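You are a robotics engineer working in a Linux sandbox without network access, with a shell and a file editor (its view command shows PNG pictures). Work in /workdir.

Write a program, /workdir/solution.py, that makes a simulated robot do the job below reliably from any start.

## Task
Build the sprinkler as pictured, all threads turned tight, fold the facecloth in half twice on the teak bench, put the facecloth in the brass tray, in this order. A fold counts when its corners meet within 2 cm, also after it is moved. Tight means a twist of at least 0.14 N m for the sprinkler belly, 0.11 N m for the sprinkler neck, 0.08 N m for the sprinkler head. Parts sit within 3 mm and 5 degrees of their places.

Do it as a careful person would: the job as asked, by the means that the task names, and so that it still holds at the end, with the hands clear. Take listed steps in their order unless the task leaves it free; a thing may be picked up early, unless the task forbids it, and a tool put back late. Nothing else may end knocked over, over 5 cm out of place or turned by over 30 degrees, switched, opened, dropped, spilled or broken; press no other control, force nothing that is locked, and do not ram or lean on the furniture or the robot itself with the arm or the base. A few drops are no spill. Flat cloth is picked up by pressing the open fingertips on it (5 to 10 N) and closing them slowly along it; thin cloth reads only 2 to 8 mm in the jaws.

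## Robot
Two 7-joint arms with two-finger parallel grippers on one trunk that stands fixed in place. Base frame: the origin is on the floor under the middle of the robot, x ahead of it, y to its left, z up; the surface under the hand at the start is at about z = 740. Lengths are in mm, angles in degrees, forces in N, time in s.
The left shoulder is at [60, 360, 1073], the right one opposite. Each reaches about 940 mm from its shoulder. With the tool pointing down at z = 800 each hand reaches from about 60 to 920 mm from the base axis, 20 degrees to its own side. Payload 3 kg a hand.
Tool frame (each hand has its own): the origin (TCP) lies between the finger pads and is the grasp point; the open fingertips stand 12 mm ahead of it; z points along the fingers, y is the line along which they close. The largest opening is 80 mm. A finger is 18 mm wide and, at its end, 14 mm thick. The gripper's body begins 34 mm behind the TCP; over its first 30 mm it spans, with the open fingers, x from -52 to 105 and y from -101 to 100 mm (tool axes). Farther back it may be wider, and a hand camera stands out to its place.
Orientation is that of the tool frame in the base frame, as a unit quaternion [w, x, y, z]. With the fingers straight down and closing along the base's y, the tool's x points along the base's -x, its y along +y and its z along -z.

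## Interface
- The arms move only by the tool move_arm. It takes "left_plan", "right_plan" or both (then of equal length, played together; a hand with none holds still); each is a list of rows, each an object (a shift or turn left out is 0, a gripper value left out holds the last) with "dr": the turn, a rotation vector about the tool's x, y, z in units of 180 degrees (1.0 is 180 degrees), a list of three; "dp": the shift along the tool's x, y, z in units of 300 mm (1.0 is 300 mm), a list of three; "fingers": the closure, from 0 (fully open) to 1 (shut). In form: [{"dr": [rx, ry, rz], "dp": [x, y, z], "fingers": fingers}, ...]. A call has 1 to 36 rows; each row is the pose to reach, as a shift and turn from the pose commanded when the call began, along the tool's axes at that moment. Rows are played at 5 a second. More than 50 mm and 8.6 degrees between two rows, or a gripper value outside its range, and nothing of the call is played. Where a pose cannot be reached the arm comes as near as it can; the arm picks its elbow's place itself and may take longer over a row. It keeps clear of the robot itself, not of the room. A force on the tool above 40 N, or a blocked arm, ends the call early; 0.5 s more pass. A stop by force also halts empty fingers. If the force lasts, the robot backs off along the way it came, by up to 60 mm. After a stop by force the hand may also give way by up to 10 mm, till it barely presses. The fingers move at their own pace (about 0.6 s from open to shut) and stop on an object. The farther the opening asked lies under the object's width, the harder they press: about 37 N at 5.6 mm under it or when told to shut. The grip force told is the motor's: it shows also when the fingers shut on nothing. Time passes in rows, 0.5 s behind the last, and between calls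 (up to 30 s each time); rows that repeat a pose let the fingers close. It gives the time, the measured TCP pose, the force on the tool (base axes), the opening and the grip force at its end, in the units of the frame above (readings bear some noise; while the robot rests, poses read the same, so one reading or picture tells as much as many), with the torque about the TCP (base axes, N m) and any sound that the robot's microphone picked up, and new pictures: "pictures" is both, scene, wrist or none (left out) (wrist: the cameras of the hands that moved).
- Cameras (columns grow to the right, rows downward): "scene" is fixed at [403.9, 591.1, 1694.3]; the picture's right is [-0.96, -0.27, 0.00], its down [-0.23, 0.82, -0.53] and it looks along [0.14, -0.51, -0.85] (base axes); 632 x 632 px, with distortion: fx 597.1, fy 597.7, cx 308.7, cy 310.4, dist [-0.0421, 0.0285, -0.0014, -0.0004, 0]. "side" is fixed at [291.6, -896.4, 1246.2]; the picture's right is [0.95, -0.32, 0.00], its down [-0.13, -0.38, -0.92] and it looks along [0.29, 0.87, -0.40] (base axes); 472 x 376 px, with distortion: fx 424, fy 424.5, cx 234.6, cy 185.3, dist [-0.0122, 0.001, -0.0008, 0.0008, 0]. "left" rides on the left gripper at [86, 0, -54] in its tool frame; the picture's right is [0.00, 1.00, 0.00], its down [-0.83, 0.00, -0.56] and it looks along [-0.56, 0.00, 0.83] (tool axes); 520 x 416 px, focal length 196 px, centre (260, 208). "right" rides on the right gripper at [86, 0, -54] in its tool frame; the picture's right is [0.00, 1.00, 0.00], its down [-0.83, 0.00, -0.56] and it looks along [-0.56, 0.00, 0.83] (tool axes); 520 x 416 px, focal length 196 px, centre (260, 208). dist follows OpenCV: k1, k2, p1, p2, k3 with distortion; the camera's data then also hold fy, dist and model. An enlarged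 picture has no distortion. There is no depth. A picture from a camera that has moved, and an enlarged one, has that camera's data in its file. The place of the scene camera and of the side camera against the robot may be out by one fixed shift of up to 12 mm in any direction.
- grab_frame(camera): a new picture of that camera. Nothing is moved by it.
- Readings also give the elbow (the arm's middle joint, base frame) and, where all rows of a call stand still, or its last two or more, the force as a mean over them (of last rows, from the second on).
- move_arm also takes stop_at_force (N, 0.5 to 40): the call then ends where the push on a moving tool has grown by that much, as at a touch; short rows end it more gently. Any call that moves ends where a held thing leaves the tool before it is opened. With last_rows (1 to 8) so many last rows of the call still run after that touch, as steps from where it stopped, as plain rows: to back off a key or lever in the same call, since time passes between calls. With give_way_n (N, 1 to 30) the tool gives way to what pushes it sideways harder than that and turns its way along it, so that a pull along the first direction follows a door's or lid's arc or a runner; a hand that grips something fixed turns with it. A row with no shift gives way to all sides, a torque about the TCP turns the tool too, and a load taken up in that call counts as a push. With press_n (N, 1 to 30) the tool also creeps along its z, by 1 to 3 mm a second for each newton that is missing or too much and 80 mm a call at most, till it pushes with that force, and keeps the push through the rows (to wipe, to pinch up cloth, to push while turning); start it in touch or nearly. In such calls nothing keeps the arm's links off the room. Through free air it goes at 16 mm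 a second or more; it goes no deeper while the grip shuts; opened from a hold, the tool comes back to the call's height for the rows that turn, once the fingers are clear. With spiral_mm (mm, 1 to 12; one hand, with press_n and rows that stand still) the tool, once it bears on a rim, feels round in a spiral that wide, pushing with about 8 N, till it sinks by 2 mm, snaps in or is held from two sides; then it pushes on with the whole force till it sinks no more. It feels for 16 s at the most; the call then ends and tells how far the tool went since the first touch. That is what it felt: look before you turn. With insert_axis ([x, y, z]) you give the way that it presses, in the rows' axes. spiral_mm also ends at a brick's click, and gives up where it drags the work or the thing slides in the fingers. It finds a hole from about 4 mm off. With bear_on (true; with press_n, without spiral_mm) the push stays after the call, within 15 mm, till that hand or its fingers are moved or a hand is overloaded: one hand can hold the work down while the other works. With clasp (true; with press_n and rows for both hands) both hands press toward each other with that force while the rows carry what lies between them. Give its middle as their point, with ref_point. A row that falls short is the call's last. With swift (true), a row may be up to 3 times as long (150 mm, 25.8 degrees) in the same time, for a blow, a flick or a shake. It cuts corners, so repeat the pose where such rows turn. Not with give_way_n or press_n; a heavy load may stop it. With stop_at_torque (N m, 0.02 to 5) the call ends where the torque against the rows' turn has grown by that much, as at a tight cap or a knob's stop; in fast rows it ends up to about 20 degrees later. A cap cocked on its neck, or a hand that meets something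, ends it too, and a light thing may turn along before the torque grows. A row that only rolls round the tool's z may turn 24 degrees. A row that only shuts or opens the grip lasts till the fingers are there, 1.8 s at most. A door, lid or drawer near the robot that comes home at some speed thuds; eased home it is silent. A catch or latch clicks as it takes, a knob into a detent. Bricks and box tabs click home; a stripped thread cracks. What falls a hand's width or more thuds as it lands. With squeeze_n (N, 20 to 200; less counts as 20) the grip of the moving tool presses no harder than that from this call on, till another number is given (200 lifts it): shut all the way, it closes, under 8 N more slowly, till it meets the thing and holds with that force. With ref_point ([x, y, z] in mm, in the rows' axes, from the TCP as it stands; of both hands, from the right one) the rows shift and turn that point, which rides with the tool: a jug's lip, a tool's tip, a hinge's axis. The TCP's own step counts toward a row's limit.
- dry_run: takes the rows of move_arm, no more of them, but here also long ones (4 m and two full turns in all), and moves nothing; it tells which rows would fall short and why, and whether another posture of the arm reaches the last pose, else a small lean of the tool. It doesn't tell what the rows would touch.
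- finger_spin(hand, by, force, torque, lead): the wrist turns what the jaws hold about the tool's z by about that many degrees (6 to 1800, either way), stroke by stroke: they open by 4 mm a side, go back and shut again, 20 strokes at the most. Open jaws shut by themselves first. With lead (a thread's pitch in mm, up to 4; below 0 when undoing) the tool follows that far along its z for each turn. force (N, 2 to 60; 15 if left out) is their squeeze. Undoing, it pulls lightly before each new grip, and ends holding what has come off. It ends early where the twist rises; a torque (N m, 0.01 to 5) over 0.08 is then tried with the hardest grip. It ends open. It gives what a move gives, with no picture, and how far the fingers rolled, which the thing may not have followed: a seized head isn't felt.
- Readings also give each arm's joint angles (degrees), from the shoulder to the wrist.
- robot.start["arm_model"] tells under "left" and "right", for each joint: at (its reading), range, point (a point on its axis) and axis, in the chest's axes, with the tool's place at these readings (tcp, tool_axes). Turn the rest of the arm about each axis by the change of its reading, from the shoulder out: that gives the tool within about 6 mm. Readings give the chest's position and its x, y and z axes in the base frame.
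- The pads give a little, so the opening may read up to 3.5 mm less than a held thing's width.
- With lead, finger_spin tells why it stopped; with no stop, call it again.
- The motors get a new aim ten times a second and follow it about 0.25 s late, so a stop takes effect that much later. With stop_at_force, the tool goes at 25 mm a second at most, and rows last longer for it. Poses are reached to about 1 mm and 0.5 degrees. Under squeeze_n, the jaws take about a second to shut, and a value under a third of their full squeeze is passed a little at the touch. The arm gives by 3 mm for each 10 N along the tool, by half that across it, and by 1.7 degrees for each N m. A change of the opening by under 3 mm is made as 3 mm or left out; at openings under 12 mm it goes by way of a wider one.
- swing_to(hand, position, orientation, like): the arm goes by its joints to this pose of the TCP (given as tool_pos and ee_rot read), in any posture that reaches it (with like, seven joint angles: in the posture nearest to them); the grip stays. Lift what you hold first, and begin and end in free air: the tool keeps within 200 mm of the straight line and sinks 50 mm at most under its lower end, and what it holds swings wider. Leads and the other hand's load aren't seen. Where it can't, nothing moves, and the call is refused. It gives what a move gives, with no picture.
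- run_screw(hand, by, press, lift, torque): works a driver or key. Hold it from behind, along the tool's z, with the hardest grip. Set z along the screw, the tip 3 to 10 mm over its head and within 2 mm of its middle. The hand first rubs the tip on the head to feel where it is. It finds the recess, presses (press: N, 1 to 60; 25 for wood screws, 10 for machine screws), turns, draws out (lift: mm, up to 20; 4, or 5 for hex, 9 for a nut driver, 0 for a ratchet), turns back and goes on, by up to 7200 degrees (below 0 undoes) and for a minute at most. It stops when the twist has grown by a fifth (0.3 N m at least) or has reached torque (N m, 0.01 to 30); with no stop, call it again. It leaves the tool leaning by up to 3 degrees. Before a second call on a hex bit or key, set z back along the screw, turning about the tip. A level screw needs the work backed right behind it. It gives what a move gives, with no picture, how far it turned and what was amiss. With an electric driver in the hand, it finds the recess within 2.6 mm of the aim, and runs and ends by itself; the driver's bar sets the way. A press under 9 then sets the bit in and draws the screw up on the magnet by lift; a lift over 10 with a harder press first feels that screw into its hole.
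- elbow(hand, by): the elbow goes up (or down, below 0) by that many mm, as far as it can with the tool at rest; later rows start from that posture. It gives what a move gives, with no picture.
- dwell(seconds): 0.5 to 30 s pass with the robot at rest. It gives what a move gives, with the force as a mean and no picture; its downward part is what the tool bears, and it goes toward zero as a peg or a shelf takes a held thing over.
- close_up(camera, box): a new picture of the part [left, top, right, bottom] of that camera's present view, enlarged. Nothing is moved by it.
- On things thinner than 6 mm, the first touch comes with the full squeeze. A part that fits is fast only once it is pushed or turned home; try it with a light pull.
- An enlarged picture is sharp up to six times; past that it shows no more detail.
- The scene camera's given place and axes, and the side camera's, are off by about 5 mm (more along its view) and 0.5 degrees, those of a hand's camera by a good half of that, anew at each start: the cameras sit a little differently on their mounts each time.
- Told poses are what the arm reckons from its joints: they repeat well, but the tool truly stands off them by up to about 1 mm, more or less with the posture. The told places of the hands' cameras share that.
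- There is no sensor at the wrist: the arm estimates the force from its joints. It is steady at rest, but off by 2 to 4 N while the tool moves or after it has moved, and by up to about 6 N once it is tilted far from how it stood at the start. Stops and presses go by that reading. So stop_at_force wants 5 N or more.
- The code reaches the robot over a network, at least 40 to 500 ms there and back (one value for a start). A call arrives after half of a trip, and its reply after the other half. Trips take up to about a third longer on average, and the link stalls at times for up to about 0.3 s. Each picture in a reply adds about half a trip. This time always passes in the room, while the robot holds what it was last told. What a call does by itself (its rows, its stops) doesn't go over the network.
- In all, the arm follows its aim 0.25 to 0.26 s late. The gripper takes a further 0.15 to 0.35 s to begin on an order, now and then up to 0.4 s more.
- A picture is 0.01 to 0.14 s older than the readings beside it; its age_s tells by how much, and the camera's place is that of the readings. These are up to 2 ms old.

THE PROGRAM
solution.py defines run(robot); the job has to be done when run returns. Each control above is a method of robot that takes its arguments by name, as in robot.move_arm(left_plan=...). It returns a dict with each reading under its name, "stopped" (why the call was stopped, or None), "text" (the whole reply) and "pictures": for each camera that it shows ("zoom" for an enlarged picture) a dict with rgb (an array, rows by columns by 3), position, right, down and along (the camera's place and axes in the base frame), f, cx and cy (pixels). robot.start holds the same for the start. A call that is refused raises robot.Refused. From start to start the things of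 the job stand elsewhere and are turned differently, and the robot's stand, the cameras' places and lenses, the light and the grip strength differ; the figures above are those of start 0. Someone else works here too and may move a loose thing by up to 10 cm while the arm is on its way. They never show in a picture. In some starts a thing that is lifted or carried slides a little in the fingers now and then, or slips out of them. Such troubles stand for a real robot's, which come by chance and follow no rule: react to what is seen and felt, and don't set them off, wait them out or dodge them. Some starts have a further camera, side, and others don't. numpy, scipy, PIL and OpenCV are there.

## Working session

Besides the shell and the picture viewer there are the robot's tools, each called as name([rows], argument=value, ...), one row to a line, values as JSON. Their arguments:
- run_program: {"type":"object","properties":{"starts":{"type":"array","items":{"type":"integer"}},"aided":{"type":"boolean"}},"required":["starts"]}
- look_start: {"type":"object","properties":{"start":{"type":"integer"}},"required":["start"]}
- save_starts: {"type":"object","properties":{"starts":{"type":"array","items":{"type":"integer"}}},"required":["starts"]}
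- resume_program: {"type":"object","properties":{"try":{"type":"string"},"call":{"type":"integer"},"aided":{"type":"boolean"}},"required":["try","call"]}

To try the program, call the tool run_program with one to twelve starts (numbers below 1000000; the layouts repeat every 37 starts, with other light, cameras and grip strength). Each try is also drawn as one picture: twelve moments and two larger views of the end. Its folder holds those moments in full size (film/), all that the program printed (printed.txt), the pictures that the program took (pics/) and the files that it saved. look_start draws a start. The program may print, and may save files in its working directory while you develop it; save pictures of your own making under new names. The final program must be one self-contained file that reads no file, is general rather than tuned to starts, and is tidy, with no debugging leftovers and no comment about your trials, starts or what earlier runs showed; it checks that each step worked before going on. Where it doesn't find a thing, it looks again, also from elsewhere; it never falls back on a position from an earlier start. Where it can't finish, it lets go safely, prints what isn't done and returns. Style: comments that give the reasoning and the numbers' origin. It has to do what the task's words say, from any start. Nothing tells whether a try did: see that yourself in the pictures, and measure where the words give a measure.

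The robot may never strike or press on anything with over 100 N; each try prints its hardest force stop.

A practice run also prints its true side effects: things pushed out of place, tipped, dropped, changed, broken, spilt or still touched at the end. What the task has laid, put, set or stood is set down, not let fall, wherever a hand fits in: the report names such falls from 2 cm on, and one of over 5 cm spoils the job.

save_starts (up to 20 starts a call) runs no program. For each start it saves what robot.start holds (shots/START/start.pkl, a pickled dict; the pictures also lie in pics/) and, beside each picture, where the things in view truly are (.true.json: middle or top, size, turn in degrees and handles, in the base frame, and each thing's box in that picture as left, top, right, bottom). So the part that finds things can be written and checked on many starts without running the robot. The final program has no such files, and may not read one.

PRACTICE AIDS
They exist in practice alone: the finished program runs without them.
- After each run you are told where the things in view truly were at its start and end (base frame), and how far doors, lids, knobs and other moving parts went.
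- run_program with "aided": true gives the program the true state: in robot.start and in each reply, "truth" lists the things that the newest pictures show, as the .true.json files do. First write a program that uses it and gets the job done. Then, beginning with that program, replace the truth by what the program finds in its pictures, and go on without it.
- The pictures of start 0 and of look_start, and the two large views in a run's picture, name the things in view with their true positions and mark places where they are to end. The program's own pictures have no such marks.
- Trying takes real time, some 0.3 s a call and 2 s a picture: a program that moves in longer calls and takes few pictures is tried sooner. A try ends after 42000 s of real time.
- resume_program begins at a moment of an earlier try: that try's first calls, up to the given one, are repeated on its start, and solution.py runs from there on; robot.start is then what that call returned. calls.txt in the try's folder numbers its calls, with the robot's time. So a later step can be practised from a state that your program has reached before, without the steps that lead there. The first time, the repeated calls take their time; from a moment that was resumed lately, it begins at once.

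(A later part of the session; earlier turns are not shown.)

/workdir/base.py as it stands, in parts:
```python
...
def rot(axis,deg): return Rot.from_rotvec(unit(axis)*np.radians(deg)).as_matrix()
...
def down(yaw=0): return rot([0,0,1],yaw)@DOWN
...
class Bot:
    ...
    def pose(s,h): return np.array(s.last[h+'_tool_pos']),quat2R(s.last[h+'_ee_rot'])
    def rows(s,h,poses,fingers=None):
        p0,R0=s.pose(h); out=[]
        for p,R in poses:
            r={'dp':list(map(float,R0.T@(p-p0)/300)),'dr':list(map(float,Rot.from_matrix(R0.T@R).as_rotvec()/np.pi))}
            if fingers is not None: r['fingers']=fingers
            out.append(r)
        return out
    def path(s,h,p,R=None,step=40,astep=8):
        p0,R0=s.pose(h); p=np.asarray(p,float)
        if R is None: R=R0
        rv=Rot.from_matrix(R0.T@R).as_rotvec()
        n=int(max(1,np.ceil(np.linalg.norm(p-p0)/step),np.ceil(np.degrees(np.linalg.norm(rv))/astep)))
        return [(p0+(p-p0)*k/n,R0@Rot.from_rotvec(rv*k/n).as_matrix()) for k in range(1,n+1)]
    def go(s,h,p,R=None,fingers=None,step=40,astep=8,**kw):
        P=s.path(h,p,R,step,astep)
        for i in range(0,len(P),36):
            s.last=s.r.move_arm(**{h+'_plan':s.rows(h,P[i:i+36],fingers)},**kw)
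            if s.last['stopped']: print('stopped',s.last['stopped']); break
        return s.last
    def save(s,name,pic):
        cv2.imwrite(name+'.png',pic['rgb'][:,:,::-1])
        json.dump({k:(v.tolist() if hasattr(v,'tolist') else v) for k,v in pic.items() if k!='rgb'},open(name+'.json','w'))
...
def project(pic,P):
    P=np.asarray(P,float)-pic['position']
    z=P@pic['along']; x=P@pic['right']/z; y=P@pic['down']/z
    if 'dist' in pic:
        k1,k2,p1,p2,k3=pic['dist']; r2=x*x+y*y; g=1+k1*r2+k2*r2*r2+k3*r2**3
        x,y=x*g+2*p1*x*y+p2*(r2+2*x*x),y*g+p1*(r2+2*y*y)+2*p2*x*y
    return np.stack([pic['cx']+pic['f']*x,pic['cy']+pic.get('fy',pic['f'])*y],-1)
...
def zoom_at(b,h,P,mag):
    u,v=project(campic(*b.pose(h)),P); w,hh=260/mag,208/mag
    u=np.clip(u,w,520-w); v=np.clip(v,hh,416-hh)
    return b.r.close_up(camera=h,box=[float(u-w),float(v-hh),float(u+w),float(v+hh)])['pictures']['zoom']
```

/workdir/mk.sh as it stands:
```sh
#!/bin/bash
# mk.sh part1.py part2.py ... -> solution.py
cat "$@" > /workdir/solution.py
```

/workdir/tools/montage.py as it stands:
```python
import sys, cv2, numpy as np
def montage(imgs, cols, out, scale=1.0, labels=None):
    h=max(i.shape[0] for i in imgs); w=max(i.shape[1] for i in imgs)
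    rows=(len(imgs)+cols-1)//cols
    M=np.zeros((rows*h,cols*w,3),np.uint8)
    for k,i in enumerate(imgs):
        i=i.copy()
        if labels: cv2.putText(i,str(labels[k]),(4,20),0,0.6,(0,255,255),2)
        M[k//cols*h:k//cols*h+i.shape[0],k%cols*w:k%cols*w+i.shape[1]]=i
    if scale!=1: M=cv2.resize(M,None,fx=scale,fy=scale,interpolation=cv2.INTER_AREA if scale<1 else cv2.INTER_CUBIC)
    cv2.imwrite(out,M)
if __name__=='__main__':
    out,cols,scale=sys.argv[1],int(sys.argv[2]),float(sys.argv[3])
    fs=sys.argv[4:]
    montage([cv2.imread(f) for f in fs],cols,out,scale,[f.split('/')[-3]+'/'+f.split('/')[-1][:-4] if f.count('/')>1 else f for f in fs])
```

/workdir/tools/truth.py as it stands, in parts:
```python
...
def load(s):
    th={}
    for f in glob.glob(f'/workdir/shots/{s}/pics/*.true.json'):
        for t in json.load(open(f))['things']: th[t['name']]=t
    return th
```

run_program(starts=[1], aided=true)

```text
start 1: the program ran to its end; ended at 30 s after 34 calls; force stops 0; side effects: none; picture: runs/004_start1/film.png
truly, at the start (base frame, mm): sprinkler foot middle [551.0, 244.0, 769.0], turned -90.0 degrees; sieve thimble middle [470.0, 436.0, 749.0], turned -124.0 degrees; petal collar middle [455.0, 320.0, 755.0], turned 81.0 degrees; sprinkler belly middle [651.0, 331.0, 776.0], turned -99.0 degrees; sprinkler neck middle [541.0, 331.0, 761.0], turned -41.0 degrees; sprinkler head middle [443.0, 373.0, 763.0], turned 63.0 degrees; facecloth middle [606.0, -326.0, 760.0], its own corners [[594.0, -219.0, 769.0], [684.0, -247.0, 743.0], [668.0, -283.0, 749.0], [483.0, -332.0, 747.0]], 28% lying open; teak bench top [733.0, 178.0, 740.0], turned -90.0 degrees; towel tray top [532.0, 71.0, 744.0], turned -89.0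 degrees; sprinkler board middle [531.0, 306.0, 745.0], turned -90.0 degrees; brass tray middle [532.0, 71.0, 749.0], turned -89.0 degrees; sprinkler leaflet middle [878.0, 155.0, 873.0], turned -99.0 degrees
truly, at the end (base frame, mm): sprinkler foot middle [551.0, 244.0, 769.0], turned -90.0 degrees; sieve thimble middle [470.0, 436.0, 749.0], turned -124.0 degrees; petal collar middle [455.0, 320.0, 755.0], turned 81.0 degrees; sprinkler belly middle [651.0, 331.0, 776.0], turned -99.0 degrees; sprinkler neck middle [541.0, 331.0, 761.0], turned -41.0 degrees; sprinkler head middle [443.0, 373.0, 763.0], turned 63.0 degrees; facecloth middle [606.0, -326.0, 760.0], its own corners [[594.0, -219.0, 769.0], [684.0, -247.0, 743.0], [668.0, -283.0, 749.0], [483.0, -332.0, 747.0]], 28% lying open; teak bench top [733.0, 178.0, 740.0], turned -90.0 degrees; towel tray top [532.0, 71.0, 744.0], turned -89.0 degrees; sprinkler board middle [531.0, 306.0, 745.0], turned -90.0 degrees; brass tray middle [532.0, 71.0, 749.0], turned -89.0 degrees
```

```bash
cd /workdir; d=$(ls -d runs/* | tail -1); ls $d; python3 - <<E
import sys,glob,cv2; sys.path.insert(0,'tools')
from montage import montage
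fs=sorted(glob.glob('$d/pics/*zoom.png'))
montage([cv2.imread(f)[::-1,::-1] for f in fs[:8]],4,'v/a.png')
montage([cv2.imread(f) for f in fs[8:]],3,'v/b.png')
E
```

```text
calls.txt
film
film.png
pics
printed.txt
solution.py
z_belly.json
z_belly.png
z_collar.json
z_collar.png
z_foot.json
z_foot.png
z_head.json
z_head.png
z_neck.json
z_neck.png
z_thimble.json
z_thimble.png
```

View /workdir/v/a.png

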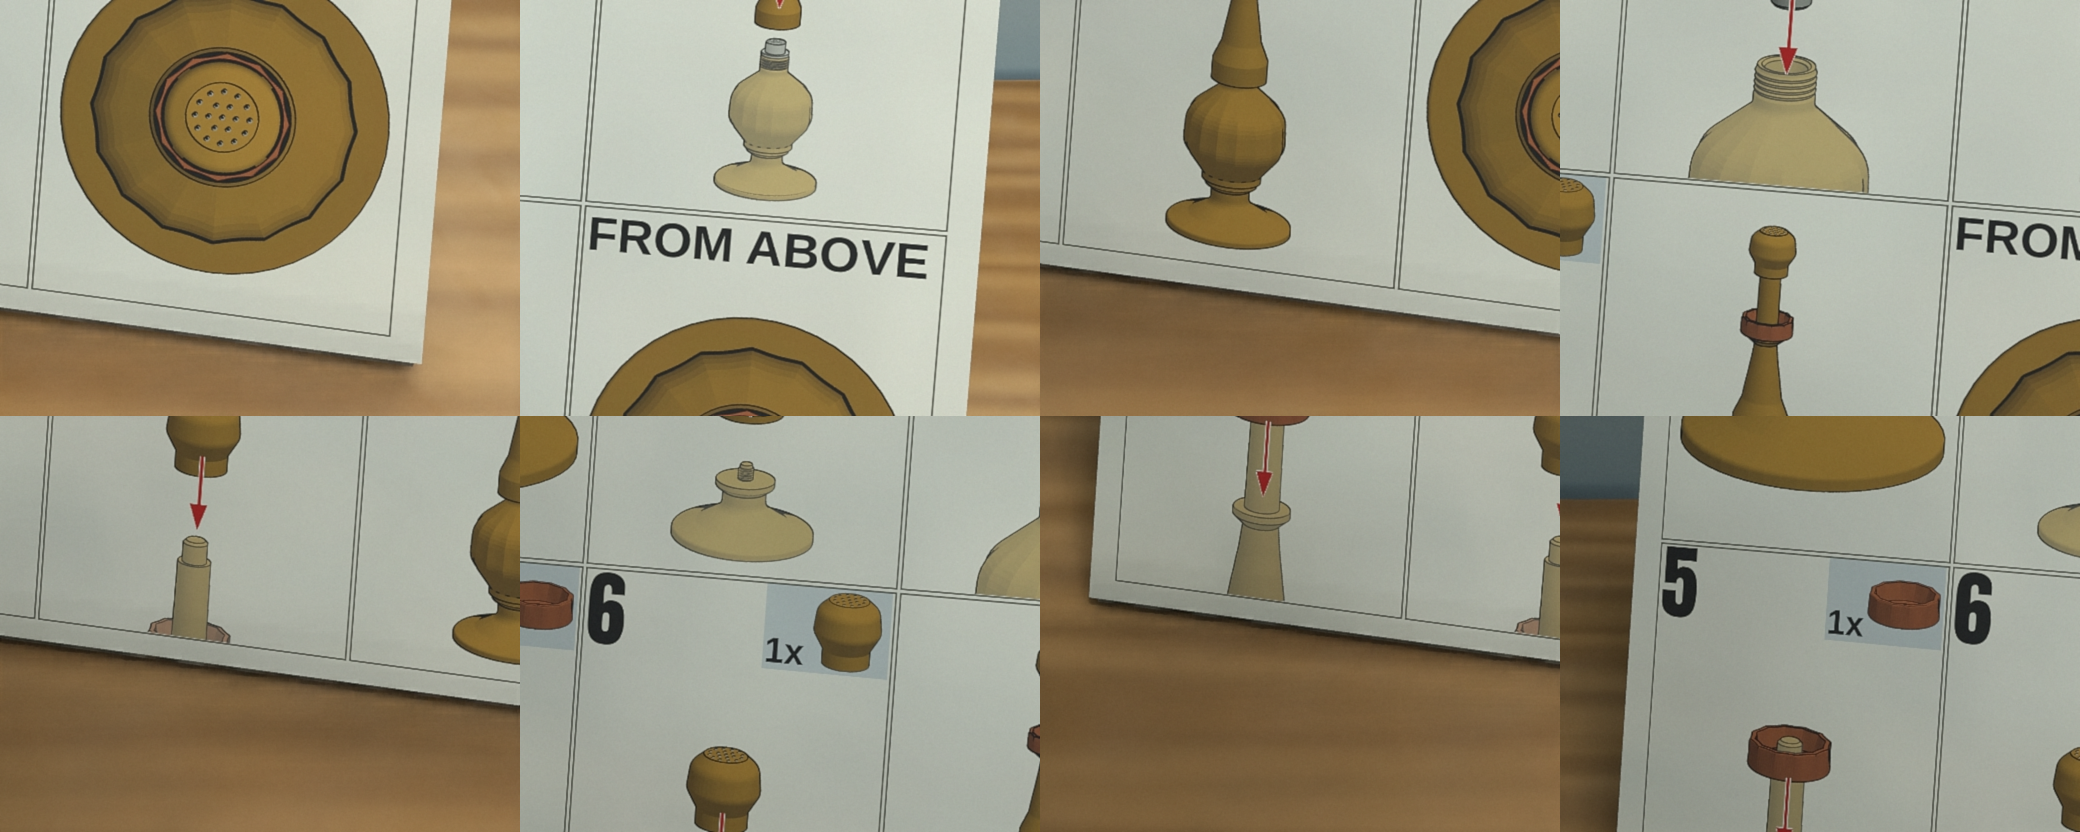

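View /workdir/v/b.png

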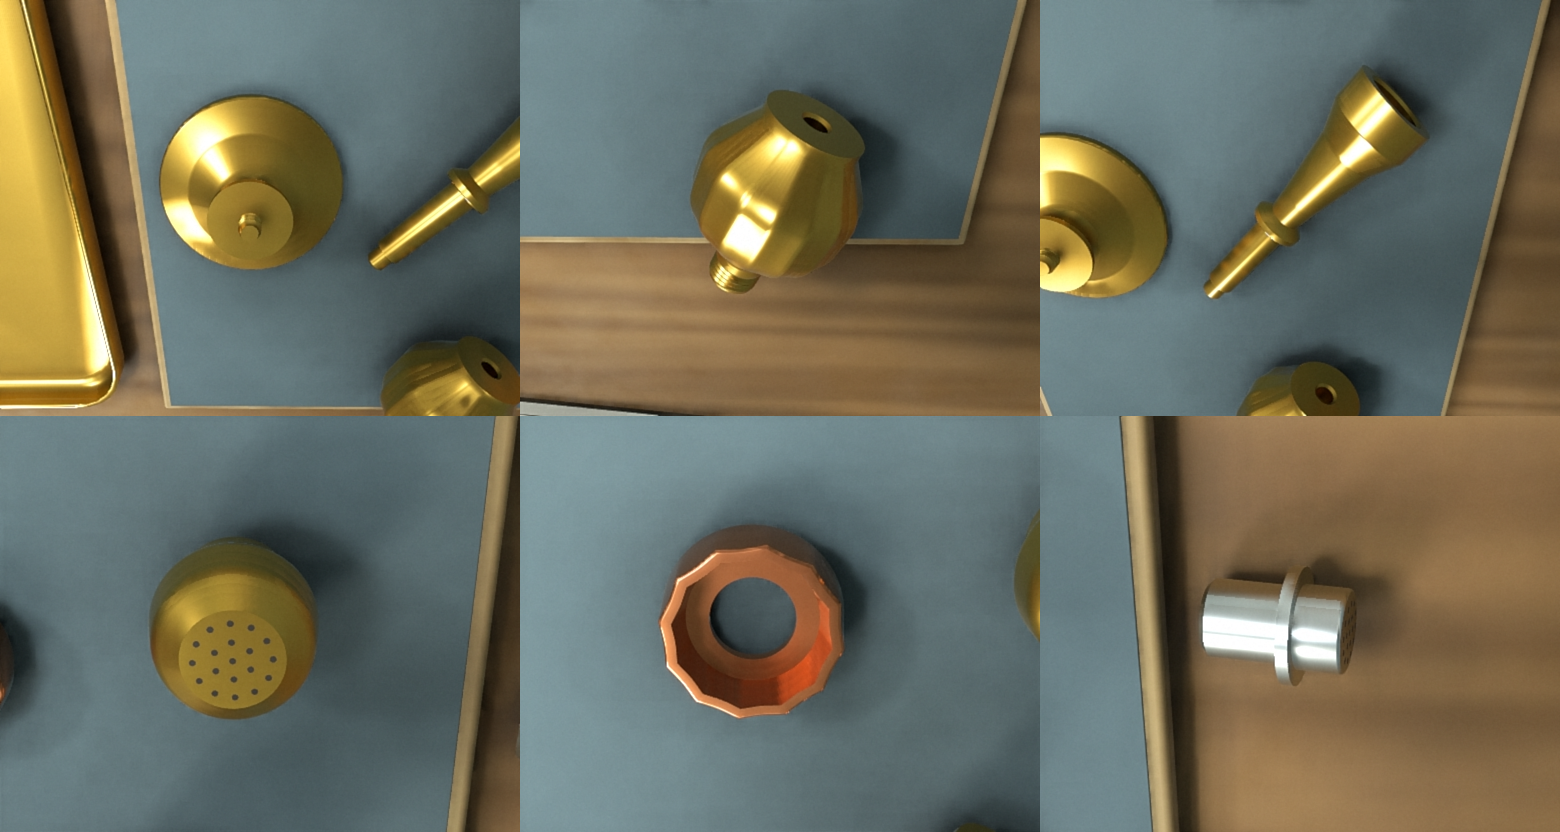

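```bash
cd /workdir; cat > tools/ortho.py <<'E'
import sys; sys.path.insert(0,'/workdir')
from base import *
def ortho(pic,x0,x1,y0,y1,z,res=1.0):
    # rows: x descending (far at top), cols: y descending (left at left)
    xs=np.arange(x1,x0,-res); ys=np.arange(y1,y0,-res)
    X,Y=np.meshgrid(xs,ys,indexing='ij')
    uv=project(pic,np.stack([X,Y,np.full_like(X,z)],-1)).astype(np.float32)
    return cv2.remap(pic['rgb'][:,:,::-1],uv[...,0]-0.5,uv[...,1]-0.5,cv2.INTER_CUBIC)
def loadpic(base):
    d=json.load(open(base+'.json')); d={k:(np.array(v) if isinstance(v,list) else v) for k,v in d.items()}
    d['rgb']=cv2.imread(base+'.png')[:,:,::-1].copy(); return d
E
python3 - <<'E'
import sys; sys.path.insert(0,'tools')
from ortho import *; from truth import load; from montage import montage
ims=[]
for s in range(20):
    st=pickle.load(open(f'shots/{s}/start.pkl','rb')); c=load(s)['facecloth']; x,y,_=c['centre']
    p=st['pictures']['right']
    im=ortho(p,x-160,x+160,y-160,y+160,755,0.9)
    for k,q in enumerate(c['own_corners']):
        q=np.array(q); q=p['position']+(q-p['position'])*(755-p['position'][2])/(q[2]-p['position'][2])
        u=(int((y+160-q[1])/0.9),int((x+160-q[0])/0.9)); cv2.circle(im,u,3,(255,0,0),-1); cv2.putText(im,str(k),u,0,0.6,(255,255,0),2)
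    ims.append(im)
montage(ims,5,'v/a.png',labels=list(range(20)))
E
```

```text
(no output)
```

View /workdir/v/a.png

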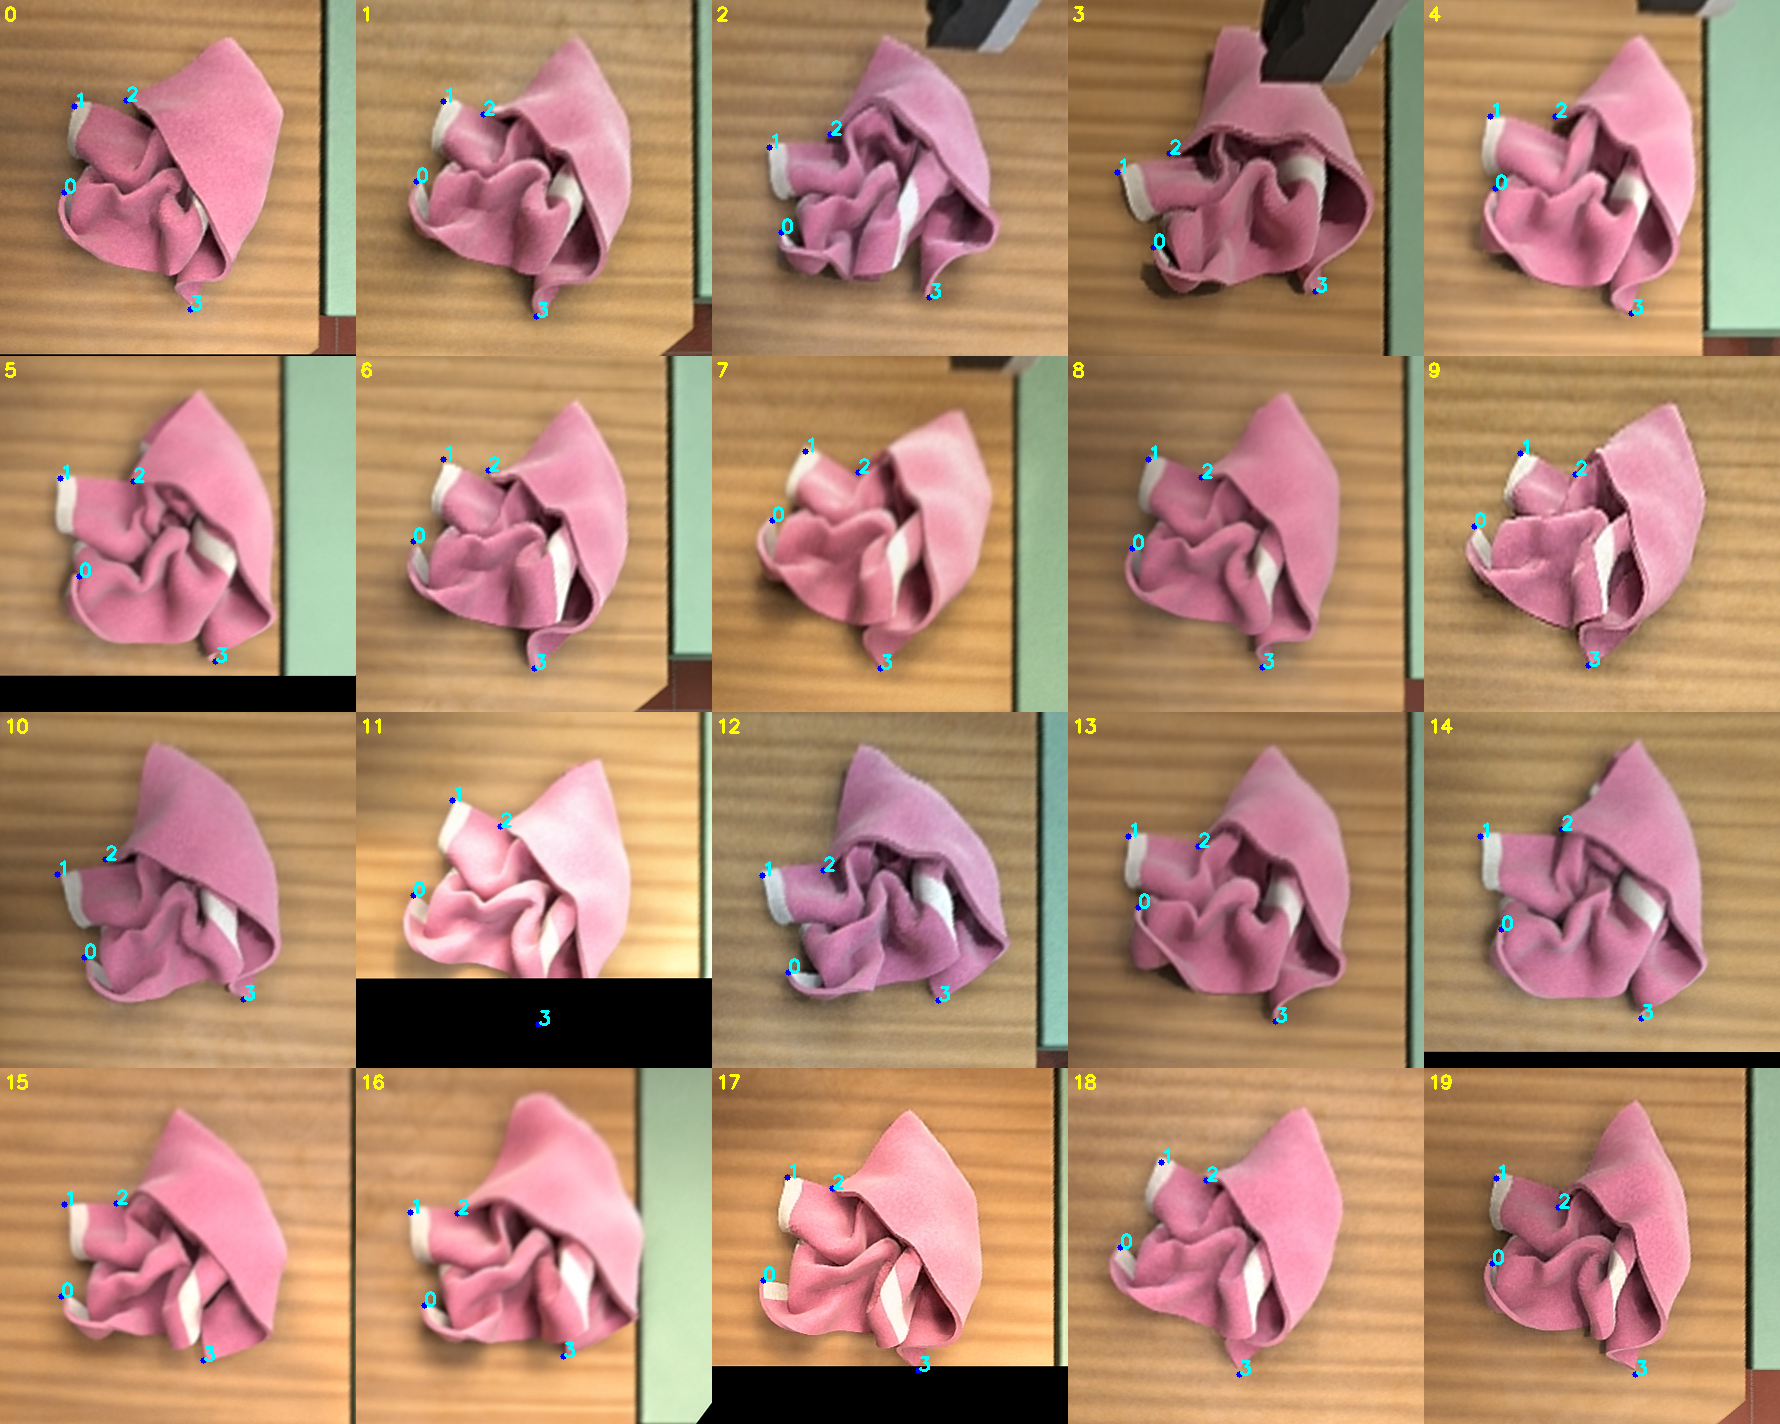

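```bash
cd /workdir; cat >> base.py <<'E'
def brief(r,h):
    return '%s t=%.1f pos=%s F=%s T=%s w=%.1f g=%.1f stop=%s'%(h,r['time_s'],r[h+'_tool_pos'],r[h+'_contact_force'],r[h+'_ft_torque'],r[h+'_grip_width'],r[h+'_finger_force'],r['stopped'])
def extra(r):
    std=('time_s','left_','right_','chest','left joints','right joints')
    return [l for l in r['text'].split('\n') if not l.startswith(std)]
def cloth(b):
    r=b.r.grab_frame(camera='scene')
    for t in r['truth']:
        if t['name']=='facecloth': return t
E
cat > e1.py <<'E'

def run(robot):
    b=Bot(robot); h='right'
    T={t['name']:t for t in robot.start['truth']}
    C=np.array(T['facecloth']['own_corners']); print(C)
    p=C[1]+np.array([-17,-10,0])
    R=down(0)
    b.go(h,[p[0],p[1],900],R,fingers=0.5)
    b.save('c0',zoom_at(b,h,p,2))
    b.go(h,[p[0],p[1],775],R)
    r=b.go(h,[p[0],p[1],745],R,stop_at_force=6); print(brief(r,h),extra(r))
    b.save('c1',zoom_at(b,h,p,2))
    r=b.last=robot.move_arm(right_plan=[{'fingers':f} for f in np.linspace(0.5,1,10).tolist()+[1,1]],press_n=7); print(brief(r,h),extra(r))
    b.save('c2',zoom_at(b,h,p,2))
    r=b.go(h,[p[0],p[1],900],R,step=20); print(brief(r,h),extra(r)); print(cloth(b))
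    r=b.go(h,[p[0]-50,p[1]-50,1220],R,step=20); print(brief(r,h),extra(r)); print(cloth(b))
    robot.grab_frame(camera='right')
    r=b.go('left',[500,100,1100],rot([1,0,0],-60)@down(-90)); print(brief(r,'left'))
    robot.grab_frame(camera='left')
    robot.grab_frame(camera='side')
    print(cloth(b))
E
./mk.sh base.py e1.py
```

```text
(no output)
```

run_program(starts=[1], aided=true)

```text
start 1: the program ran to its end; ended at 22 s after 16 calls; force stops 0; side effects: face towel is still touched; picture: runs/005_start1/film.png
truly, at the start (base frame, mm): sprinkler foot middle [551.0, 244.0, 769.0], turned -90.0 degrees; sieve thimble middle [470.0, 436.0, 749.0], turned -124.0 degrees; petal collar middle [455.0, 320.0, 755.0], turned 81.0 degrees; sprinkler belly middle [651.0, 331.0, 776.0], turned -99.0 degrees; sprinkler neck middle [541.0, 331.0, 761.0], turned -41.0 degrees; sprinkler head middle [443.0, 373.0, 763.0], turned 63.0 degrees; facecloth middle [606.0, -326.0, 760.0], its own corners [[594.0, -219.0, 769.0], [684.0, -247.0, 743.0], [668.0, -283.0, 749.0], [483.0, -332.0, 747.0]], 28% lying open; teak bench top [733.0, 178.0, 740.0], turned -90.0 degrees; towel tray top [532.0, 71.0, 744.0], turned -89.0 degrees; sprinkler board middle [531.0, 306.0, 745.0], turned -90.0 degrees; brass tray middle [532.0, 71.0, 749.0], turned -89.0 degrees; sprinkler leaflet middle [878.0, 155.0, 873.0], turned -99.0 degrees
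truly, at the end (base frame, mm): sprinkler foot middle [551.0, 244.0, 769.0], turned -90.0 degrees; sieve thimble middle [470.0, 436.0, 749.0], turned -124.0 degrees; petal collar middle [455.0, 320.0, 755.0], turned 81.0 degrees; sprinkler belly middle [651.0, 331.0, 776.0], turned -99.0 degrees; sprinkler neck middle [541.0, 331.0, 761.0], turned -41.0 degrees; sprinkler head middle [443.0, 373.0, 763.0], turned 63.0 degrees; facecloth middle [596.0, -310.0, 988.0], its own corners [[661.0, -328.0, 1001.0], [633.0, -306.0, 1204.0], [603.0, -249.0, 849.0], [551.0, -341.0, 759.0]], 15% lying open; teak bench top [733.0, 178.0, 740.0], turned -90.0 degrees; towel tray top [532.0, 71.0, 744.0], turned -89.0 degrees; brass tray middle [532.0, 71.0, 749.0], turned -89.0 degrees; sprinkler board middle [531.0, 306.0, 745.0], turned -90.0 degrees
[[ 594. -219.  769.]
 [ 684. -247.  743.]
 [ 668. -283.  749.]
 [ 483. -332.  747.]]
stopped stopped in row 1 (right hand): the force on the tool changed by as much as was asked; the commanded pose now lies on the row's line, as far along as the tool got
right t=5.5 pos=[667.6, -256.5, 758.1] F=[-0.9, -0.8, 4.2] T=[-0.07, 0.19, -0.15] w=39.9 g=0.1 stop=stopped in row 1 (right hand): the force on the tool changed by as much as was asked; the commanded pose now lies on the row's line, as far along as the tool got ["stopped in row 1 (right hand): the force on the tool changed by as much as was asked; the commanded pose now lies on the row's line, as far along as the tool got"]
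right t=9.7 pos=[667.7, -257.7, 756.8] F=[-1.5, -2.8, 7.0] T=[-0.08, 0.3, -0.13] w=3.8 g=34.8 stop=None []
right t=12.3 pos=[666.1, -256.9, 897.3] F=[-0.6, -0.2, 0.0] T=[0.01, 0.2, -0.09] w=3.8 g=34.9 stop=None []
{'name': 'facecloth', 'centre': [610.0, -314.0, 775.0], 'corners': [[484.0, -334.0, 748.0], [639.0, -404.0, 755.0], [734.0, -360.0, 746.0], [564.0, -190.0, 746.0]], 'top_z': 899.0, 'own_corners': [[564.0, -190.0, 746.0], [682.0, -255.0, 882.0], [677.0, -272.0, 775.0], [484.0, -334.0, 748.0]], 'lies_open': 0.3}
right t=16.7 pos=[616.9, -307.4, 1219.6] F=[-0.5, 0.0, -0.4] T=[0.14, 0.18, -0.1] w=3.8 g=35.1 stop=None []
{'name': 'facecloth', 'centre': [595.0, -311.0, 988.0], 'corners': [[537.0, -242.0, 923.0], [564.0, -370.0, 779.0], [651.0, -373.0, 826.0], [620.0, -241.0, 971.0]], 'top_z': 1221.0, 'own_corners': [[661.0, -323.0, 1000.0], [632.0, -306.0, 1204.0], [606.0, -251.0, 849.0], [546.0, -347.0, 759.0]], 'lies_open': 0.15}
left t=20.8 pos=[499.5, 100.0, 1100.4] F=[0.2, -0.2, 1.0] T=[0.21, -0.34, 0.04] w=80.1 g=0.2 stop=None
{'name': 'facecloth', 'centre': [596.0, -310.0, 988.0], 'corners': [[546.0, -239.0, 922.0], [567.0, -368.0, 778.0], [652.0, -372.0, 826.0], [628.0, -241.0, 972.0]], 'top_z': 1221.0, 'own_corners': [[662.0, -325.0, 1001.0], [633.0, -306.0, 1204.0], [603.0, -251.0, 848.0], [553.0, -344.0, 758.0]], 'lies_open': 0.15}
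```

```bash
cd /workdir; d=$(ls -d runs/* | tail -1); python3 tools/montage.py v/a.png 4 0.8 $(ls $d/pics/*.png | grep -v /000_)
```

```text
(no output)
```

View /workdir/v/a.png

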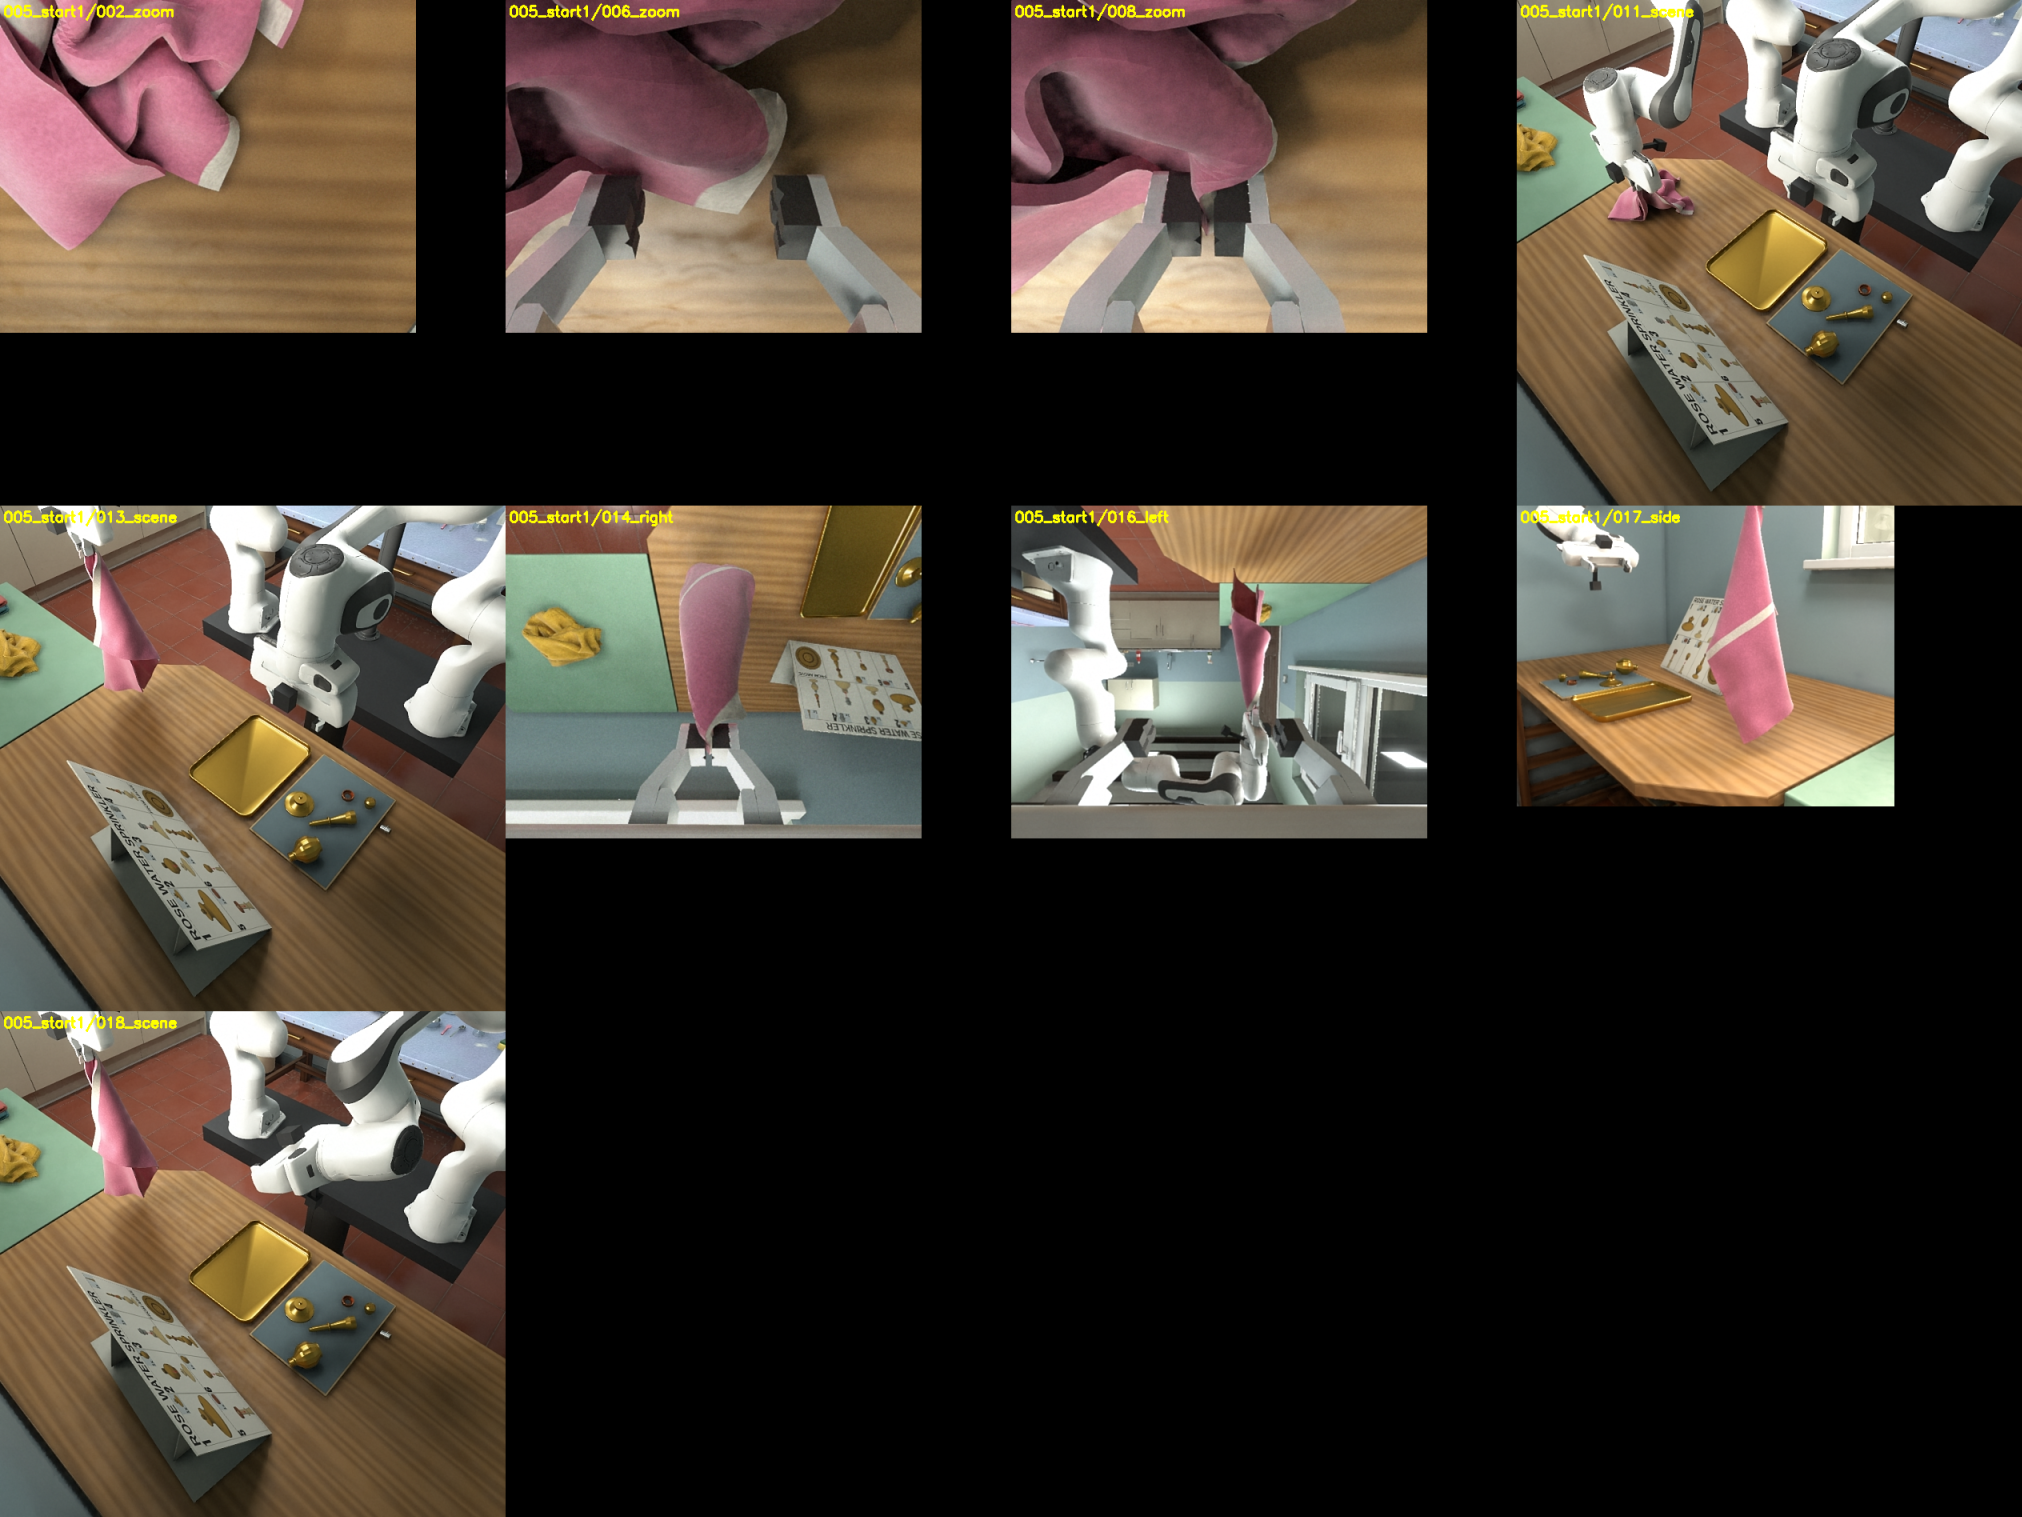

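```bash
cd /workdir; cat >> base.py <<'E'
def go2(b,targets,fingers=None,step=40,astep=8,**kw):
    """targets: {hand:[(p,R),...]} same number of waypoints"""
    cur={h:b.pose(h) for h in targets}; P={h:[] for h in targets}
    for k in range(len(next(iter(targets.values())))):
        n=1; seg={}
        for h in targets:
            p,R=targets[h][k]; p=np.asarray(p,float); p0,R0=cur[h]
            if R is None: R=R0
            rv=Rot.from_matrix(R0.T@R).as_rotvec(); seg[h]=(p0,R0,p,rv); cur[h]=(p,R)
            n=int(max(n,np.ceil(np.linalg.norm(p-p0)/step),np.ceil(np.degrees(np.linalg.norm(rv))/astep)))
        for h,(p0,R0,p,rv) in seg.items():
            P[h]+=[(p0+(p-p0)*i/n,R0@Rot.from_rotvec(rv*i/n).as_matrix()) for i in range(1,n+1)]
    N=len(P[h])
    for i in range(0,N,36):
        b.last=b.r.move_arm(**{h+'_plan':b.rows(h,P[h][i:i+36],fingers) for h in P},**kw)
        if b.last['stopped']: print('stopped',b.last['stopped']); break
    if extra(b.last): print(extra(b.last))
    return b.last
def pinch(b,h,p,R,opening=40,press=7,ztop=800):
    f0=1-opening/80
    z=R[:,2]; p=np.array([p[0],p[1],755.])
    b.go(h,p-z*(ztop-755)/-z[2],R,fingers=f0)
    b.go(h,p-z*15,R)
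    r=b.go(h,p+z*12,R,stop_at_force=6)
    r=b.last=b.r.move_arm(**{h+'_plan':[{'fingers':f} for f in np.linspace(f0,1,8).tolist()+[1,1]]},press_n=press); print(brief(r,h),extra(r))
def grip(b,hs,f,n=3):
    b.last=b.r.move_arm(**{h+'_plan':[{'fingers':f}]*n for h in hs})
def corners(b):
    c=cloth(b); C=np.array(c['own_corners']); print('corners',C.astype(int).tolist(),'open',c['lies_open'],'top',c['top_z']); return C
E
cat > e1.py <<'E'

def run(robot):
    b=Bot(robot); h='right'
    T={t['name']:t for t in robot.start['truth']}
    C=np.array(T['facecloth']['own_corners']); print(C)
    tray=np.array(T['brass tray']['centre']); yL=tray[1]-160; x0=T['teak bench']['top'][0]-390
    p=C[1]+np.array([-17,-10,0])
    R=down(0)
    b.go(h,[p[0],p[1],900],R,fingers=0.5)
    pinch(b,h,p,R)
    b.go(h,[p[0],p[1],900],R,step=20); corners(b)
    b.go(h,[p[0]+100,yL,790],R,step=20); corners(b)
    b.go(h,[p[0]+110,yL,765],R,step=20)
    grip(b,[h],0.5)
    b.go(h,[p[0]+110,yL,850],R,step=20)
    b.go(h,[p[0],p[1],1000],R,pictures='wrist'); C=corners(b)
E
./mk.sh base.py e1.py
```

```text
(no output)
```

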